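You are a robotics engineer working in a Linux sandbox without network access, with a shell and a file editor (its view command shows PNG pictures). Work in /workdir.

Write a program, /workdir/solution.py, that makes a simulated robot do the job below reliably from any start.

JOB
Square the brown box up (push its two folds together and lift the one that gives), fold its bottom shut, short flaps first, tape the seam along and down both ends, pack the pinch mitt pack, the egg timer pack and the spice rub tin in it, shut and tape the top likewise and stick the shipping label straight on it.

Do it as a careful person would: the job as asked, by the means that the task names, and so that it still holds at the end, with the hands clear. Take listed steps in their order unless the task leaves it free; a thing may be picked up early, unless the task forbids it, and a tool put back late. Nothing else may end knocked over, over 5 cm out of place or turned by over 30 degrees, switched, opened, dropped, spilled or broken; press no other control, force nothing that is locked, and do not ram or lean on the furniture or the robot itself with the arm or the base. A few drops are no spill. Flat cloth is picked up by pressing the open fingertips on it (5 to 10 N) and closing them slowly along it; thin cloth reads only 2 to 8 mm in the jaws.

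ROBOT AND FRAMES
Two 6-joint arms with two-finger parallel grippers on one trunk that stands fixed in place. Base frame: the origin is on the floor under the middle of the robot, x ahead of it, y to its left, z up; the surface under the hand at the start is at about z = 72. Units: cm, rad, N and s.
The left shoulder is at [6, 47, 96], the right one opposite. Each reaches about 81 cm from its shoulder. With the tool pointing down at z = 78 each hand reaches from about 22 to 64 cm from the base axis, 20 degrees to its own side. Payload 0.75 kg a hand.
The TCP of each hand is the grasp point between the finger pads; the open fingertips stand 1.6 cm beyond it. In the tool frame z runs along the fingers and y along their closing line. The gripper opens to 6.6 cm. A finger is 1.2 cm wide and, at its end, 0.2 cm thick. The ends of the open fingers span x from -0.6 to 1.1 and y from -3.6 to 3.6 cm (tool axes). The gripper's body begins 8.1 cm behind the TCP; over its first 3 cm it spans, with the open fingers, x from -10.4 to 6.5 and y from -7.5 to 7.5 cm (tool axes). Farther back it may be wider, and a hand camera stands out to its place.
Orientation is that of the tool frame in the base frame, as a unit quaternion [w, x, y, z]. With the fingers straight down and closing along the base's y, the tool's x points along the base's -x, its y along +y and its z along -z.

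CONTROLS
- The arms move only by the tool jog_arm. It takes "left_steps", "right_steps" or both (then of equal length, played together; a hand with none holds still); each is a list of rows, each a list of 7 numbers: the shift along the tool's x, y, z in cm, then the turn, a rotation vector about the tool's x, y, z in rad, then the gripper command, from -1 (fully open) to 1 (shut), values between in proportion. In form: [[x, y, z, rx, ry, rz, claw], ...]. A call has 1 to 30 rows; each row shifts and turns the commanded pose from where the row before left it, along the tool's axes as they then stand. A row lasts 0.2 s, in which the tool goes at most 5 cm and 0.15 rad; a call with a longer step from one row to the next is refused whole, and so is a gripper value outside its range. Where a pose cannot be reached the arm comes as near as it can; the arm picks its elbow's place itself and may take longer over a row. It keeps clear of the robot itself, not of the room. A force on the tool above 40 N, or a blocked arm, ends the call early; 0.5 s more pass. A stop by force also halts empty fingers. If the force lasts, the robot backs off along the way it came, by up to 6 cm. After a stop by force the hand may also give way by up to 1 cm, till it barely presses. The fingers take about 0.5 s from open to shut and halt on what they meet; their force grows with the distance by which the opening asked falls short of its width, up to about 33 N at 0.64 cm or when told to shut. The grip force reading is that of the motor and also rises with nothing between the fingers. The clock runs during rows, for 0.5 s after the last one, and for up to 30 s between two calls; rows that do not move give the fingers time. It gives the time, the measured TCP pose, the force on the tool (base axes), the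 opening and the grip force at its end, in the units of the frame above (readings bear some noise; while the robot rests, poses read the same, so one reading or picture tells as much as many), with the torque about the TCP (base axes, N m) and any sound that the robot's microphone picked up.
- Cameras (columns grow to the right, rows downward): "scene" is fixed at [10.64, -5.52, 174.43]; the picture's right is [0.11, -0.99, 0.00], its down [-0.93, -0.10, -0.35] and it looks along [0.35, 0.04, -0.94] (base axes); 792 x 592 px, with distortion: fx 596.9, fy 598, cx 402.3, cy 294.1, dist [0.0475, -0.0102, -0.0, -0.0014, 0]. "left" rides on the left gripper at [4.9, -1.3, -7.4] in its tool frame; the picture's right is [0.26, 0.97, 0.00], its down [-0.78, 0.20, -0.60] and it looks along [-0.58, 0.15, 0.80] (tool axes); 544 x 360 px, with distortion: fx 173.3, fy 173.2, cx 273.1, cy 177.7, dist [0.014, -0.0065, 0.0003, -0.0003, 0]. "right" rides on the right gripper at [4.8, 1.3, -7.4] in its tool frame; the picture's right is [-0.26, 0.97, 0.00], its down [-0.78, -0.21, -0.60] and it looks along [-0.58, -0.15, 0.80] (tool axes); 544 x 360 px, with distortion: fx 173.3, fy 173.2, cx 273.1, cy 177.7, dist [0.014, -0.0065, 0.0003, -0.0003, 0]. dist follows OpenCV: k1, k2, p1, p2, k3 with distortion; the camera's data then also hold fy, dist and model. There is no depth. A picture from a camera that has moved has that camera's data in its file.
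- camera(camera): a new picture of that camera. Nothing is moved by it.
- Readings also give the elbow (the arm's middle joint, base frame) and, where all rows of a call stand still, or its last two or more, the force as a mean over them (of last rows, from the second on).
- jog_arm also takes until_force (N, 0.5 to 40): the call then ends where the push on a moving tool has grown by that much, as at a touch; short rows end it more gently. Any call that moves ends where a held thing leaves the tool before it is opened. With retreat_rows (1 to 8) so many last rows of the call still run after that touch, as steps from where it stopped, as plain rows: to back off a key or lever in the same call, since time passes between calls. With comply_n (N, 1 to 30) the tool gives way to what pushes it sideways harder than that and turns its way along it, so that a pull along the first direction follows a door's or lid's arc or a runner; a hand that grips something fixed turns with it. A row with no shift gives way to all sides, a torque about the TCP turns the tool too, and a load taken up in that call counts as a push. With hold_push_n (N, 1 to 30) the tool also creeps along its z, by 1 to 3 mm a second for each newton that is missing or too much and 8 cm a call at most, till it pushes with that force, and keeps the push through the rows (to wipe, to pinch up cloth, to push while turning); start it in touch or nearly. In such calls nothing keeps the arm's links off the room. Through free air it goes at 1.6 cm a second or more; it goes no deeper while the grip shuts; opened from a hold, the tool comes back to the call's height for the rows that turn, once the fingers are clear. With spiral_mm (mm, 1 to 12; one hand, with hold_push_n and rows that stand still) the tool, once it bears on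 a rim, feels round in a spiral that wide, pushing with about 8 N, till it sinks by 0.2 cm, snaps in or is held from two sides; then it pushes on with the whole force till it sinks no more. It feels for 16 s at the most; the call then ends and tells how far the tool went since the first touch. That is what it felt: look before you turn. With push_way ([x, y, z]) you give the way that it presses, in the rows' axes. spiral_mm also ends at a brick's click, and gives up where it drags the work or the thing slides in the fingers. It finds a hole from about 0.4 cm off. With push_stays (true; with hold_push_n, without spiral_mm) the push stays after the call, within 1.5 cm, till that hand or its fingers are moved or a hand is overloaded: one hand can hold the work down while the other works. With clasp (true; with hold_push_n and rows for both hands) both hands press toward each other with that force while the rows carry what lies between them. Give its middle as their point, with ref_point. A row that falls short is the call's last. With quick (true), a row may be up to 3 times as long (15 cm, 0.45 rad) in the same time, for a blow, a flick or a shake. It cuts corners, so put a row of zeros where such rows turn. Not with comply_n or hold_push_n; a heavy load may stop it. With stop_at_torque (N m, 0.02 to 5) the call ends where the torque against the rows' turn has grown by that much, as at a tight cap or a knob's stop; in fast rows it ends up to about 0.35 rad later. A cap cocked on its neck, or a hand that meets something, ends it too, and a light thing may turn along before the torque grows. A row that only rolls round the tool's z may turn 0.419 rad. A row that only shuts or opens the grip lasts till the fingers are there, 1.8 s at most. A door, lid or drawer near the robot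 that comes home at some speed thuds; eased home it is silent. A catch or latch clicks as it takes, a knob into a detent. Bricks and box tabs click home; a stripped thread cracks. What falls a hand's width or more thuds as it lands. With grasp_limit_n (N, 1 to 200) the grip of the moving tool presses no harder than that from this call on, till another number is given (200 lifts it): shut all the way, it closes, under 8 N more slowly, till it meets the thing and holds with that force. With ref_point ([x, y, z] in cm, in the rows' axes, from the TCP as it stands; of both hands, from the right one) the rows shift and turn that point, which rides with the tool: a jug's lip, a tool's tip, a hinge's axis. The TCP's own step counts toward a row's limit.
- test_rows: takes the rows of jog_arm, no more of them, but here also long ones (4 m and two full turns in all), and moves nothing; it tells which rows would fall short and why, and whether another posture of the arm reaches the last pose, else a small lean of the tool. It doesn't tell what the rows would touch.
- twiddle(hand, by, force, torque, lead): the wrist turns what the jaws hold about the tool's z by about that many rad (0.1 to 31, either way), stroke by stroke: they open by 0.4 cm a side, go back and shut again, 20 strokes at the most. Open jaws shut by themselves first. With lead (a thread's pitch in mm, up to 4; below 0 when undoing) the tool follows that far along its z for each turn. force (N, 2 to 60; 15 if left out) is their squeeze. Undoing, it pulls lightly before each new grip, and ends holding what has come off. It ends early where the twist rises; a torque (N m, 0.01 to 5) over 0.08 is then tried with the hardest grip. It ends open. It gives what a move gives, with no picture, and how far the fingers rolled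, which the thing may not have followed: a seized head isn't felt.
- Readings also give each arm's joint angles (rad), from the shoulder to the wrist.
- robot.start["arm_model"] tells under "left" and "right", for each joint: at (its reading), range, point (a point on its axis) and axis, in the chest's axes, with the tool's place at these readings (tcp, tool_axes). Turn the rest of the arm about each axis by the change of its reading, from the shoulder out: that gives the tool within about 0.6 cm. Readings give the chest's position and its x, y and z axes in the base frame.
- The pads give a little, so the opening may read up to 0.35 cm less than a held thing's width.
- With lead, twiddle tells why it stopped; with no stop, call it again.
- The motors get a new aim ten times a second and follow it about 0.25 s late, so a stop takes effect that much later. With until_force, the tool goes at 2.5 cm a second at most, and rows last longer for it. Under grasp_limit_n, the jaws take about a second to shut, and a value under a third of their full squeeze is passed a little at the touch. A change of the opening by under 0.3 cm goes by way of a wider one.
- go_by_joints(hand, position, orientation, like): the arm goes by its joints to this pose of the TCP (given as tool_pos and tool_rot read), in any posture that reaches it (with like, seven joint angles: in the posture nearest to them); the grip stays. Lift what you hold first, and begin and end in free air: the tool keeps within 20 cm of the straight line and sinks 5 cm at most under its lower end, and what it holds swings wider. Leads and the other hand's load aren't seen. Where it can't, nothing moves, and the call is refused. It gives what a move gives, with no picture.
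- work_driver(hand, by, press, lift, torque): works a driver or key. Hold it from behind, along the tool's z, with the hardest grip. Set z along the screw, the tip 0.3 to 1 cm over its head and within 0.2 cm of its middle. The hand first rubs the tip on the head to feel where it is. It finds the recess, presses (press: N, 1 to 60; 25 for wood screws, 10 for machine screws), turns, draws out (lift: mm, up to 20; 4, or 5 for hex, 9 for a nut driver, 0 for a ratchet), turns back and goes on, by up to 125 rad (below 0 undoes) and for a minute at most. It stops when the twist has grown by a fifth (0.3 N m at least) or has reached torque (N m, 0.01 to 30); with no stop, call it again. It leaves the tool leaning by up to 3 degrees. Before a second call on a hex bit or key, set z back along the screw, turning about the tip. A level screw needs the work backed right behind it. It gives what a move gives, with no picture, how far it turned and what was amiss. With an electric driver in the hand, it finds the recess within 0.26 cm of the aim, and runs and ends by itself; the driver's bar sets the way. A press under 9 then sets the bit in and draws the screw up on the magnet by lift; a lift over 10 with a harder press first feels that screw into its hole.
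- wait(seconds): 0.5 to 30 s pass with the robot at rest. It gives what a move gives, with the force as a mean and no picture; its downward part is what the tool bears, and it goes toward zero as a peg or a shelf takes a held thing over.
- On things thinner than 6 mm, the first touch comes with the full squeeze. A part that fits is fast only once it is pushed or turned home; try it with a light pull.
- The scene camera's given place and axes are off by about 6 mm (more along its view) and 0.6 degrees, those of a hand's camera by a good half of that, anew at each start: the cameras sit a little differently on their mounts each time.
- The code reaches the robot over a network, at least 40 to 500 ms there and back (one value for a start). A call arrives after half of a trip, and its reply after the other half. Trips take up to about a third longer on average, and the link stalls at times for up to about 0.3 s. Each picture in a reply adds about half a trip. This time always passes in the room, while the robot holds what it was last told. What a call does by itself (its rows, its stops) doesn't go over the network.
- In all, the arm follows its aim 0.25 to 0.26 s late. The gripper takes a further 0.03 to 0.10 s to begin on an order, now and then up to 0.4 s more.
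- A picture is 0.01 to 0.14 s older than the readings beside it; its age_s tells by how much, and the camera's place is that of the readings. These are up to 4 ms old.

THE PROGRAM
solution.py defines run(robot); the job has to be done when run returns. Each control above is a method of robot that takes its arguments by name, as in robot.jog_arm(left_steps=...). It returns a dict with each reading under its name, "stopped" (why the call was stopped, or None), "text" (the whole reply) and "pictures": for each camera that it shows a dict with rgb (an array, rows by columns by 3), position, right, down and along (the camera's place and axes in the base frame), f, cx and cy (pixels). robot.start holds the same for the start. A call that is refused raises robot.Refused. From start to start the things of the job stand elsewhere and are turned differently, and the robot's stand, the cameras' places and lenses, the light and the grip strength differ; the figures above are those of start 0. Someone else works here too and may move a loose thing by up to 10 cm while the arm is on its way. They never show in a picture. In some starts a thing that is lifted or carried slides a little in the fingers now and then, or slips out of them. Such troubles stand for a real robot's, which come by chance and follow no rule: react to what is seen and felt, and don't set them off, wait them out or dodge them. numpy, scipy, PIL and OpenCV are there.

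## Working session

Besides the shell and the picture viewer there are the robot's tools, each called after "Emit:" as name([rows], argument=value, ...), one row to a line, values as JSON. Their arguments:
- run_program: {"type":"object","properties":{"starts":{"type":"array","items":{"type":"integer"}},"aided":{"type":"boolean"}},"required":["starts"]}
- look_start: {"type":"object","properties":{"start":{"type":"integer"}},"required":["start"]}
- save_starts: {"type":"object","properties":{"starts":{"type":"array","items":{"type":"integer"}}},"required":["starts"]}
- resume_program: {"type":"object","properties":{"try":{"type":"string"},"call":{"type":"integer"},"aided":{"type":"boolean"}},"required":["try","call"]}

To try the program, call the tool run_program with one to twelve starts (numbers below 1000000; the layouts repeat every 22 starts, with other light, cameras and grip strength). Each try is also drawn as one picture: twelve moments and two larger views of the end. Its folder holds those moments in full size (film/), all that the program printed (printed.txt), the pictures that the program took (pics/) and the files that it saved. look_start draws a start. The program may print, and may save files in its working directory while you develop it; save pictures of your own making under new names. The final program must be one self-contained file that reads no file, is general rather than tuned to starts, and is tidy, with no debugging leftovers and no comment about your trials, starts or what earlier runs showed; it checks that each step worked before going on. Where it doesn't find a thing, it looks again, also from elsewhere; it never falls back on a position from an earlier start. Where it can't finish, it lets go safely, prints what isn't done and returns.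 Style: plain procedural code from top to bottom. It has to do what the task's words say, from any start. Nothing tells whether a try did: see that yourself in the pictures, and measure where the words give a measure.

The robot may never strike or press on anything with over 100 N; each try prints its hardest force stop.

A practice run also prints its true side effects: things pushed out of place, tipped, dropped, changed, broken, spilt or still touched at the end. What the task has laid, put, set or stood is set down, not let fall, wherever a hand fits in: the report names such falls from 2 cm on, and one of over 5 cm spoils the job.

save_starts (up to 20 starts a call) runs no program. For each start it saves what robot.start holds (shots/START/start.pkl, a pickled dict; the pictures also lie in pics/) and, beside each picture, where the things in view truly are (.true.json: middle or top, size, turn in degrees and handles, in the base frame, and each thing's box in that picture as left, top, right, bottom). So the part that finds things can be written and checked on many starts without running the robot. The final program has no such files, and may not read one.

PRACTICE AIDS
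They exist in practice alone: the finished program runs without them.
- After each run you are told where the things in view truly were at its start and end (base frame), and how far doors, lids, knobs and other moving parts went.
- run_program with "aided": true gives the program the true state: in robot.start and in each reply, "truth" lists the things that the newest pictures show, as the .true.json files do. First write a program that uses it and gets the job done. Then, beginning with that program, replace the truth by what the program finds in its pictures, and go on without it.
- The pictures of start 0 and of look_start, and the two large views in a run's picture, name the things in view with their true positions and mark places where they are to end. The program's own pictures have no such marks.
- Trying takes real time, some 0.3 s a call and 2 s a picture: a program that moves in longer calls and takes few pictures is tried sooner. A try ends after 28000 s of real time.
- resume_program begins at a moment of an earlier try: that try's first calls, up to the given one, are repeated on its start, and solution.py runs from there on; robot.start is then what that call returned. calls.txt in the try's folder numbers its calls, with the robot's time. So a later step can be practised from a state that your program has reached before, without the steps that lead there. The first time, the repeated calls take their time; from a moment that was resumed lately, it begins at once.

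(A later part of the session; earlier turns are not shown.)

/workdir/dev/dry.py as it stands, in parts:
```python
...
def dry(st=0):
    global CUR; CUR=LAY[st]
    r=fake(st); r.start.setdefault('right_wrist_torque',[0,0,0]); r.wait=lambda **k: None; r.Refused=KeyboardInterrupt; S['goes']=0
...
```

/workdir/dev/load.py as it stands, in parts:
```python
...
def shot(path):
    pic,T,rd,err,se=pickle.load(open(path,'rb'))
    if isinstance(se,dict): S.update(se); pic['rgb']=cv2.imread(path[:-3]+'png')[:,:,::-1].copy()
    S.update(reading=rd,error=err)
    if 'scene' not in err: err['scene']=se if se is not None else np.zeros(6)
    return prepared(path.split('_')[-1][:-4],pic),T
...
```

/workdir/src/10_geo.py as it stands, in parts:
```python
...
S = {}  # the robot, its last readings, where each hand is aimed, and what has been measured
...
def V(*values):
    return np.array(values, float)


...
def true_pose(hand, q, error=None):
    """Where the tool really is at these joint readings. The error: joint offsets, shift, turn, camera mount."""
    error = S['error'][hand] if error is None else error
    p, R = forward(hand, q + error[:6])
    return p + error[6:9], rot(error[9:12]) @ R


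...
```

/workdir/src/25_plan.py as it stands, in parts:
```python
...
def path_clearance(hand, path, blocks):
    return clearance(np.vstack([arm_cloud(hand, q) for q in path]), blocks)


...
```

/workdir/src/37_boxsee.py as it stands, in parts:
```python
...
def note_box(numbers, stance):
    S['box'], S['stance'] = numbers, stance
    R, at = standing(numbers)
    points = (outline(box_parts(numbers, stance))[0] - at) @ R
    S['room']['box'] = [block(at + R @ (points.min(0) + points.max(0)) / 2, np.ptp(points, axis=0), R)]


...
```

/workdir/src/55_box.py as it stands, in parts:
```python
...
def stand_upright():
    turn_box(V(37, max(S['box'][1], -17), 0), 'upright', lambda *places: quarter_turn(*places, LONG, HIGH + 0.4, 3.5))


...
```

View /workdir/view/v.png

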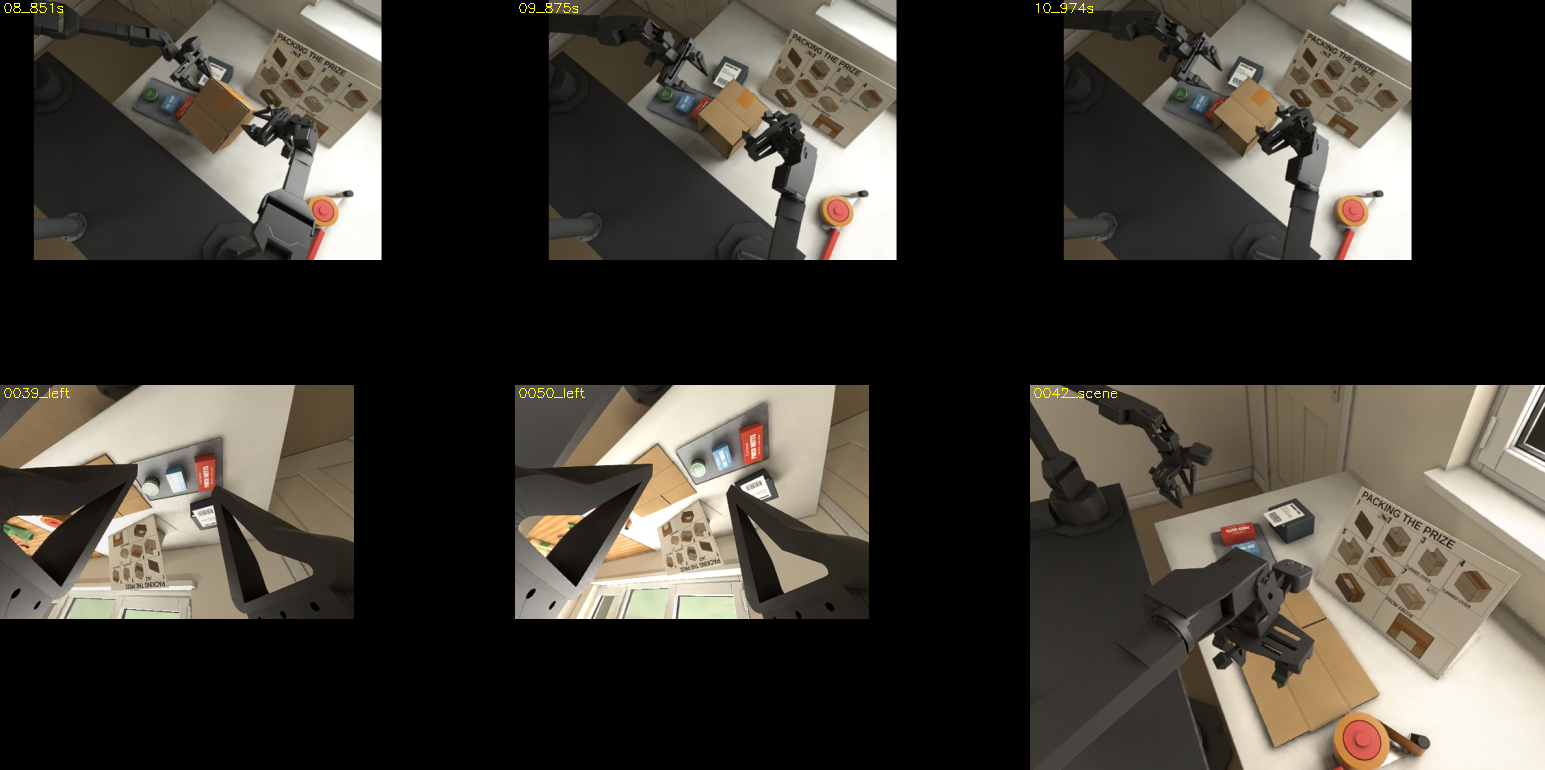

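```bash
cd /workdir && cat > dev/t75.py <<'E'
exec(open('/workdir/dev/dry.py').read()); dry(20)
cam,T=shot('runs/083_start42/0372_scene.pkl'); S['robot'].wait=None
note_box(V(41.12,-13.3,*np.radians([-4.05,-8,-4,-1,9,1])),'on its end')
print({k:[(b[0],b[2]*2) for b in v] for k,v in S['room'].items() if k in ('box','leaflet')}); print(T.get('box leaflet'))
def run_joints(h,path):
    if h=='right':
        for i,q in enumerate(path): print(i,true_pose(h,q)[0],q,{k:round(path_clearance(h,[q],v),1) for k,v in S['room'].items() if k in ('box','leaflet','table')})
    S['aim'][h]=path[-1]
S['goes']=0
def find_box(*g): return 0
stand_upright()
E
python3 dev/t75.py | cut -c1-200 | sed -E 's/np.float64//g'; grep -h "saw.*leaflet" runs/08[23]*/log.txt | sed -E 's/ +/ /g'
```

```text
{'leaflet': [(array([ 69.98, -32.49,  83.84]), array([42., 30.,  6.]))], 'box': [(array([ 37.28, -13.03,  84.2 ]), array([18.61, 16.64, 27.61]))]}
None
0 [ 33.47 -25.2  112.3 ] [ 0.36 -0.33  1.86  0.63  1.2   2.04] {'table': (38.9), 'leaflet': (38.6), 'box': (13.1)}
1 [ 33.47 -25.2  115.64] [ 0.36 -0.32  1.74  0.61  1.29  2.11] {'table': (42.2), 'leaflet': (40.1), 'box': (16.4)}
2 [ 33.2  -25.42 118.87] [ 0.36 -0.31  1.62  0.59  1.38  2.17] {'table': (45.4), 'leaflet': (41.9), 'box': (19.6)}
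3 [ 33.29 -24.   117.72] [ 0.35 -0.3   1.68  0.69  1.33  2.01] {'table': (44.2), 'leaflet': (41.2), 'box': (18.3)}
4 [ 33.45 -22.77 116.64] [ 0.35 -0.29  1.74  0.78  1.27  1.85] {'table': (43.1), 'leaflet': (40.6), 'box': (17.1)}
5 [ 33.69 -21.74 115.62] [ 0.35 -0.28  1.81  0.88  1.21  1.69] {'table': (41.9), 'leaflet': (39.9), 'box': (15.9)}
6 [ 34.04 -20.91 114.6 ] [ 0.34 -0.26  1.87  0.98  1.16  1.53] {'table': (40.1), 'leaflet': (38.9), 'box': (14.8)}
7 [ 34.5  -20.3  113.55] [ 0.34 -0.25  1.93  1.07  1.1   1.36] {'table': (38.1), 'leaflet': (38.0), 'box': (13.6)}
8 [ 35.06 -19.93 112.42] [ 0.33 -0.24  1.99  1.17  1.04  1.2 ] {'table': (36.2), 'leaflet': (36.8), 'box': (12.3)}
9 [ 35.69 -19.79 111.17] [ 0.33 -0.23  2.06  1.27  0.98  1.04] {'table': (34.3), 'leaflet': (35.5), 'box': (11.0)}
10 [ 36.37 -19.89 109.78] [ 0.33 -0.22  2.12  1.36  0.93  0.88] {'table': (32.6), 'leaflet': (34.3), 'box': (9.4)}
11 [ 37.05 -20.24 108.2 ] [ 0.32 -0.21  2.18  1.46  0.87  0.72] {'table': (30.8), 'leaflet': (33.3), 'box': (7.6)}
12 [ 37.68 -20.83 106.42] [ 0.32 -0.2   2.24  1.56  0.81  0.56] {'table': (29.1), 'leaflet': (32.5), 'box': (5.7)}
13 [ 38.2  -21.67 104.43] [ 0.31 -0.19  2.3   1.66  0.76  0.39] {'table': (27.5), 'leaflet': (31.7), 'box': (3.6)}
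14 [ 38.56 -22.74 102.24] [ 0.31 -0.18  2.37  1.75  0.7   0.23] {'table': (25.9), 'leaflet': (30.5), 'box': (1.3)}
15 [ 38.68 -24.02  99.87] [ 0.31 -0.17  2.43  1.85  0.64  0.07] {'table': (24.4), 'leaflet': (29.4), 'box': (0.5)}
16 [ 38.51 -25.51  97.34] [ 0.3  -0.16  2.49  1.95  0.59 -0.09] {'table': (22.1), 'leaflet': (28.5), 'box': (2.1)}
17 [ 38.47 -25.    93.94] [ 0.3  -0.03  2.52  2.09  0.67 -0.28] {'table': (18.8), 'leaflet': (26.9), 'box': (1.6)}
18 [ 38.49 -24.98  90.65] [ 0.3   0.09  2.54  2.24  0.75 -0.47] {'table': (15.5), 'leaflet': (25.3), 'box': (1.6)}
19 [ 38.51 -25.51  87.34] [ 0.3   0.22  2.56  2.38  0.84 -0.66] {'table': (12.1), 'leaflet': (23.8), 'box': (2.1)}
 saw [35] leaflet [ 58. -15.8 -93. ] ERR [-9.7 0. -1. ] [0. 0.27] 
 saw [34] leaflet [ 64. -20.2 -81. ] ERR [-10.1 -0.7 0. ] [0. 0.25] 
 saw [32] leaflet [ 61. -33. -87.] ERR [-9.1 -0.8 0. ] [0. 0.28] 
 saw [34] leaflet [ 72.2 -15. -82. ] ERR [-9.4 -1.4 0. ] [0. 0.25] 
 saw [36] leaflet [ 66.3 -10.5 -90. ] ERR [-9. 0.5 0. ] [0. 0.25] 
 saw [35] leaflet [ 67.8 -22.5 -89. ] ERR [-10. -0.5 0. ] [0. 0.25] 
 saw [34] leaflet [ 65.5 -11.3 -90. ] ERR [-9.8 -0.3 0. ] [0. 0.27] 
 saw [34] leaflet [ 66.3 -13.5 -101. ] ERR [-9. 2. 1.] [0. 0.25] 
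 saw [35] leaflet [ 68.5 -23.3 -90. ] ERR [-9.3 -1.2 -1. ] [0. 0.25] 
 saw [34] leaflet [ 67. -22.5 -91. ] ERR [-8.8 -0.1 2. ] [0. 0.24] 
 saw [35] leaflet [ 61.8 -30.8 -80. ] ERR [-9.8 -1. -1. ] [0. 0.25] 
 saw [35] leaflet [ 67. -30. -75.] ERR [-9.4 -2.9 -1. ] [0. 0.24] 
 saw [34] leaflet [ 66.2 -19.5 -75. ] ERR [-9.4 -3.1 0. ] [0. 0.23] 
 saw [60] leaflet [ 66.2 -19.5 -75. ] ERR [-9.4 -3.1 0. ] [0. 0.24] 
 saw [86] leaflet [ 66.2 -19.5 -75. ] ERR [-9.4 -3.1 0. ] [0. 0.23] 
 saw [32] leaflet [ 60.3 -33. -87. ] ERR [-9.8 -0.8 0. ] [0. 0.25] 
```

```bash
cd /workdir && for s in 28 34 38; do echo "--- $s"; dev/L 083 $s 2 17 230 | grep -vE "choose|relay" | grep -B5 TROUBLE; done; for s in 28 31 36 42 29 34 38; do echo -n "$s: "; dev/L 083 $s 6 15 | grep -E "stretch|missing|press l" | sed -E 's/ stretch (.).* /\1/; s/ missing /m/; s/ press left ([-0-9.]+) \[.* ([0-9]+)\]/p\1:\2/' | tr '\n' ' '; echo; done; grep -h -E "label in hand|saw .* label" runs/083_start{28,29,34,38}/log.txt | sed -E 's/ +/ /g'
```

```text
--- 28
 bend 0.06 [0.48 -0.85 -1.16] [-9 -15 20]
# over [87] t152 lw:135 | ([41.5, -10.6, 72.2], -91.0, 0)
over [87] l tip [30.07 34.32 102.07] lag [-0.04 -0.1 -0.04] [-0 0 0] F [4 -3 -0] gap 0.0
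over [87] r tip [38.62 -8.71 84.13] lag [0.66 -0.61 -0.43] [-0 0 -1] F [-9 -15 20] gap 5.1
 saw [94] box [41.32 -5.62 -91.41] [19 1 -3 -2 -5] ERR [-0.03 5.68 -0.71] [0.77 0.78 0.25 0.2 0.22 0.19] lw:94
TROUBLE 94 the box does not stay square [('open_box', 1480)]
--
 unmoved 0.8 0.8 [0 0 0]
# folded [145] t286 lw:90 | ([30.5, -12.3, 85.1], -87.0, 90)
folded [145] l tip [37.32 -2.91 86.76] lag [-0.33 -0.67 0.54] [-1 0 -0] F [-1 -0 4] gap 2.0
folded [145] r tip [38.49 -20.55 86.49] lag [-0.11 0.73 0.27] [1 0 1] F [4 5 6] gap 2.03
 saw [152] box [38.56 -11.89 -86.92] [0 79 5 1 0] ERR [-0.14 -0.04 -0.22] [0.77 0.67 0.79] lw:90
TROUBLE 152 a short flap still stands [('fold_short_flaps', 1743)]
--
 unmoved 0.74 0.74 [0 0 0]
# folded [182] t394 lw:90 | ([30.7, -12.3, 85.1], -87.0, 90)
folded [182] l tip [37.51 -2.83 86.33] lag [-0.54 -0.44 0.12] [-1 0 -1] F [2 -6 4] gap 2.02
folded [182] r tip [39.16 -21.03 86.46] lag [0.04 0.38 0.25] [1 -0 0] F [2 4 6] gap 2.02
 saw [189] box [38.76 -11.84 -86.98] [0 78 5 -0 0] ERR [-0.09 -0.09 -0.05] [0.78 0.71 0.79] lw:90
TROUBLE 189 a short flap still stands [('fold_short_flaps', 1743)]
--- 34
 call 577 ['heard: rip, rip']
[13.6 -5.5 50 -6.2 -1 ] [577] roller a 8.37 z -0.81 y 0.01 F [-3 -5 11] T -1.41 1.59 [0 -0.19]
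 stretch near end 2
[13.6 -5.5 34 -3 ] [578] roller a 7.56 z -0.79 y 0.92 F [-5 -4 6] T -1.67 1.67 [0 -0.19]
 call 579 ['heard: rip', 'stopped in row 5 (right hand): the arm was blocked; the commanded pose is now the measured one']
TROUBLE 579 a move was stopped: stopped in row 5 (right hand): the arm was blocked; the commanded pose is now the measured one [('tape_seam', 2042), ('draw_tape', 2026), ('draw', 1974), ('move', 326)]
 call 584 ['heard: snap']
 call 586 ['stopped in row 25 (right hand): the force on the tool passed its limit at 44 N (the readings are from after the stop); the commanded pose is now the measured one']
TROUBLE 586 a move was stopped: stopped in row 25 (right hand): the force on the tool passed its limit at 44 N (the readings are from after the stop); the commanded pose is now the measured one [('move', 326)]
--- 38
 saw [51] flat [38.09 -18.01 -86.54] ERR [0.19 0.09 -0.54] [568 0.99] 
 anchor (np.float64(-5.194407680738948), (44, 0, 90, -3), np.float64(96.87864843666408))
 unmoved 0.85 0.85 [0 0 0]
 floor [0.11 0.41]
 call 61 ['stopped in row 2 (right hand): the force on the tool passed its limit at 40 N (the readings are from after the stop); the commanded pose is now the measured one']
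TROUBLE 61 a move was stopped: stopped in row 2 (right hand): the force on the tool passed its limit at 40 N (the readings are from after the stop); the commanded pose is now the measured one [('open_box', 1477), ('square_up', 140
28: p0.57:29 m0.4 f2 p0.49:26 s8 m-0.1 n2 p0.46:26 m0.2 f2 p0.42:28 s8 m0.2 n3 
31: p0.41:26 m0.5 f2 p0.37:26 s7 m1.6 m0.7 n2 
36: p0.48:25 m0.1 f3 p0.37:27 s6 m0.2 n2 
42: p0.62:27 m-0.2 f3 p0.4:25 s7 m0.3 n2 
29: p0.71:25 m0.3 f3 p0.71:27 s8 m0.3 n2 p0.6:27 m-0.5 f4 p0.62:29 s7 m0.7 n3 
34: p0.16:26 m0.1 f2 p0.09:24 s7 m0.3 n2 p0.06:24 m0.8 f2 p-0.01:25 s9 m-0.5 n2 p0.03:25 m0.5 f2 p-0.02:27 s8 m-0.3 n3 
38: p0.63:24 m-0.7 f3 p0.73:28 s7 m0.6 n2 p0.51:27 m-0.6 f4 p0.63:29 s7 m0.9 n3 
 saw [44] label [64.39 20.59 -0.45] ERR [-0.31 -0.41 -0.45] [0.98 0.52] 
 saw [668] label [64.42 20.6 -0.56] ERR [-0.28 -0.4 -0.56] [0.99 0.46] 
 saw [673] label [64.17 21.46 17.47] ERR [-0.53 0.46 17.47] [0.67 0.42] 
 label in hand 0.94069016 0.02
 saw [704] label [ 40.8 -17.6 2.39] ERR [-0.3 -0.1 -0.61] [ 1. 0.15 -0.49 0.32 0.3 ] 
 saw [44] label [65.81 17.66 11.7 ] ERR [-0.19 0.26 -0.3 ] [0.99 0.46] 
 saw [588] label [65.84 17.66 11.6 ] ERR [-0.16 0.26 -0.4 ] [0.98 0.44] 
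 saw [592] label [66.32 17.66 15.26] ERR [0.32 0.26 3.26] [0.96 0.49] 
 label in hand 0.9313374 0.0
 saw [623] label [ 39.21 -10.6 3.04] ERR [-1.39 0. 0.04] [ 0.69 0.11 -1.66 0.05 1.28] 
 saw [55] label [64.04 12.97 13.26] ERR [ 0.44 -0.23 0.26] [0.98 0.38] 
 saw [675] label [64.07 12.91 13.25] ERR [ 0.47 -0.29 0.25] [0.98 0.38] 
 saw [679] label [63.58 12.99 24.18] ERR [-0.02 -0.21 11.18] [0.78 0.32] 
 label in hand 0.9344403 0.0
 saw [710] label [40.68 -9.9 1.02] ERR [ 0.28 -0.1 0.02] [ 1. 0.09 -0.11 0.52 -0.4 ] 
 saw [45] label [67.93 13.39 11.9 ] ERR [-0.07 -0.11 -0.1 ] [0.99 0.34] 
 saw [607] label [67.79 13.43 11.47] ERR [-0.21 -0.07 -0.53] [0.93 0.31] 
 saw [611] label [67.77 11.71 37.12] ERR [-0.23 -1.79 25.12] [0.66 0.26] 
 label in hand 0.8821451 0.0
 saw [643] label [41.13 -9.41 3.88] ERR [ 0.13 0.09 -0.12] [1. 0.23 0.16 0.45 1.91] 
```

```bash
cd /workdir && sed -n 248,305p src/30_see.py | grep -v '^$'; dev/L 083 34 15 15 200 | grep -vE "choose" | sed -n 9,34p; dev/L 083 42 5 6 130 | grep -E "saw .* box|place|^#"
```

```text
def find_edges(cam, points, tangents, outward, reach, inside, free):
    """Beside each projected point, the nearest strong edge that has the right colour on its inner side."""
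    centre = project(cam, points)
    along = project(cam, points + 0.1 * tangents) - centre
    normal = np.stack([along[:, 1], -along[:, 0]], 1) / (np.linalg.norm(along, axis=1)[:, None] + 1e-9)
    normal *= np.sign(((project(cam, points + 0.1 * outward) - centre) * normal).sum(1) + 1e-9)[:, None]
    offsets = np.linspace(-reach, reach, int(min(8 * reach, 80)) + 1)
    line = centre[:, None] + offsets[None, :, None] * normal[:, None]
    step = 0.7 * normal[:, None]
    strength = np.linalg.norm(sample(cam['soft'], line + step) - sample(cam['soft'], line - step), axis=2)
    score = np.minimum(strength, 54 + 0.1 * strength) * np.exp(-0.5 * (offsets / reach) ** 2)
    score *= sample(inside, line - 2.5 * normal[:, None]) * sample(free, line)
    best = score.argmax(1)
    return line[np.arange(len(best)), best], normal, score.max(1) > 12, sample(free, centre) > 0.5
def fit_edges(cams, shape, start, spread, inside, reaches, slack=(0.25, 0.006)):
    """Fits a shape's numbers, and a small error of each camera, to the edges in the pictures.
    shape(numbers) gives edge points, tangents and outward directions, and a function that tells which of
    them a camera can see. Returns the numbers, the cameras' errors, the count and the share of the
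    visible points that lie on an edge, and the information matrix.
    """
    n = len(start)
    x0 = np.r_[start, np.zeros(6 * len(cams))]
    weight = 1 / np.r_[spread, np.tile(np.repeat(slack, 3), len(cams))]
    masks, x = [(inside(cam).astype(np.float32), cam['free']) for cam in cams], x0.copy()
    def posed(x):
        return [nudged(cam, x[n + 6 * i:n + 6 * i + 6]) for i, cam in enumerate(cams)]
    for reach in reaches:
        points, tangents, outward, seen_by = shape(x[:n])
        found, visible = [], 0
        for cam, mask in zip(posed(x), masks):
            target, normal, good, free = find_edges(cam, points, tangents, outward, reach, *mask)
            seen = seen_by(cam) & ((points - cam['position']) @ cam['along'] > 2)
            found.append((good & seen, target[good & seen], normal[good & seen]))
            visible += (seen & free).sum()
        def misses(x):
            points = shape(x[:n])[0]
            return np.concatenate([((project(cam, points[use]) - target) * normal).sum(1)
                                   for cam, (use, target, normal) in zip(posed(x), found)])
        scale = max(0.5, reach / 4)
        miss = misses(x)
        J = np.column_stack([(misses(x + 1e-4 * e) - miss) / 1e-4 for e in np.eye(len(x))])
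        dx = np.zeros(len(x))
        for _ in range(8):
            w = 1 / (1 + ((miss + J @ dx) / scale) ** 2) / (2 * scale) ** 2
            information = J.T @ (J * w[:, None]) + np.diag(weight ** 2)
            dx = -np.linalg.solve(information, J.T @ (w * miss) + weight ** 2 * (x - x0))
        x = x + dx
    hits = int((np.abs(misses(x)) < 1.0).sum())
    return x[:n], x[n:].reshape(-1, 6), hits, hits / max(visible, 1), information
in [543] l tip [34.76 -11.84 125.21] lag [0.06 -0.24 -0.46] [0 1 -0] F [-2 2 -0] gap 2.14
in [543] r tip [35.65 -4.49 119.58] lag [-0.14 0.01 0.1 ] [0 0 0] F [-0 -1 3] gap 3.65
deep [546] l tip [34.52 0.24 125.76] lag [-0.17 -0.16 0.08] [-0 -1 -0] F [10 -11 4] gap 4.97
deep [546] r tip [35.69 -4.42 119.12] lag [-0.1 0.08 -0.35] [-0 1 0] F [-0 -1 -0] gap 1.37
 gun slip [0.37 0.61 0.26] [0.3 1.19 -1.87] 0.62 ERR [-0.09 0.33 0.32]
[-15.7 1 17 ] [555] roller a -15.81 z 1.08 y 0.02 F [2 1 0] T 0.21 1.37 [0 0]
 unmoved 0.81 0.81 [0 0 0]
 press left 0.06 [-4 16 24]
[-15.7 -4.8 17 ] [565] roller a -15.80 z -4.74 y 0.05 F [-1 0 1] T 0.16 1.37 [0 0]
[-13.6 -4.8 17 6.2] [566] roller a -12.78 z -5.23 y 0.18 F [25 7 -7] T -0.94 1.41 [0 0]
 missing 0.8
 call 567 ['heard: rip, rip']
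[-13.6 -0.8 17 6.2 2 ] [567] roller a -12.70 z -0.94 y 0.46 F [7 2 -7] T -0.83 1.41 [0 0]
[-11.5 1.74 17 0.5 ] [568] roller a -11.20 z 1.36 y 0.07 F [18 8 -4] T 0.23 1.36 [0 0]
 stretch far end 2
 call 569 ['heard: rip']
[-11.5 1.2 17 0.5 -10 ] [569] roller a -11.02 z 1.02 y -0.03 F [3 1 10] T -0.14 1.36 [0 0]
 call 570 ['heard: rip, rip']
[-2 1.2 17 0.5 -10 ] [570] roller a -1.99 z 0.99 y -0.10 F [12 4 1] T -0.29 1.36 [0 -0.18]
 press left -0.01 [-8 10 25]
 call 573 ['heard: rip, rip, rip, rip']
[7 1.2 23 0.5 -10 ] [573] roller a 7.00 z 1.01 y 0.02 F [6 5 4] T -0.44 1.36 [0 -0.18]
 call 574 ['heard: rip, rip']
[11.3 1.2 30 0.5 -7 ] [574] roller a 11.13 z 0.92 y 0.19 F [9 4 -1] T -0.51 1.36 [0 -0.19]
 stretch seam 9
[14.4 -0.8 50 ] [575] roller a 12.64 z 0.71 y 0.57 F [2 2 8] T -0.68 1.36 [0 -0.19]
 place 0.84 [39.5 -15.5] 6.0
 saw [250] box [40.56 -15.38 4.57] [3 77 81 1 -0] ERR [-0.19 -0.23 0.1 ] [0.75 0.2 ] lw:88
# folded [270] t588 lw:88 | ([41.3, -23.4, 85.1], 5.0, 90)
 saw [277] box [40.59 -15.39 4.52] [3 84 83 49 53] ERR [-0.26 -0.19 2.07] [0.7 0.51 0.52 0.34] lw:88
 place 0.84 [39.5 -15.5] 6.0
# before handover [289] t672 lw:88 | ([41.2, -23.4, 85.1], 5.0, 90)
# taped [332] t784 lw:88 | ([41.1, -22.3, 85.1], 5.0, 90)
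 saw [345] box [40.61 -14.4 5.29] [3 90 84 88 87] ERR [-0.04 -0.25 -0.12] [0.7 0.63] lw:88
```

```bash
cd /workdir && wc -l src/* && cat dev/mk.sh
```

```text
   154 src/10_geo.py
   253 src/20_move.py
   155 src/25_plan.py
   305 src/30_see.py
   159 src/35_things.py
    80 src/37_boxsee.py
    83 src/40_flat.py
    61 src/45_survey.py
   230 src/50_square.py
   273 src/55_box.py
   296 src/60_gun.py
   126 src/65_pack.py
    97 src/70_label.py
    83 src/90_run.py
  2355 total
#!/bin/bash
# mk.sh first last patience [checkpoint.pkl] [experiment.py]
cd /workdir; cat src/*.py dev/harness.py $5 > solution.py
echo "FIRST, LAST, PATIENCE = $1, $2, $3" >> solution.py
if [ -n "$4" ]; then echo "RESUME = '/workdir/$4'" >> solution.py; python3 -c "import pickle; print('call', pickle.load(open('$4','rb'))[0])"; else echo "RESUME = None" >> solution.py; fi
python3 -m py_compile solution.py
```

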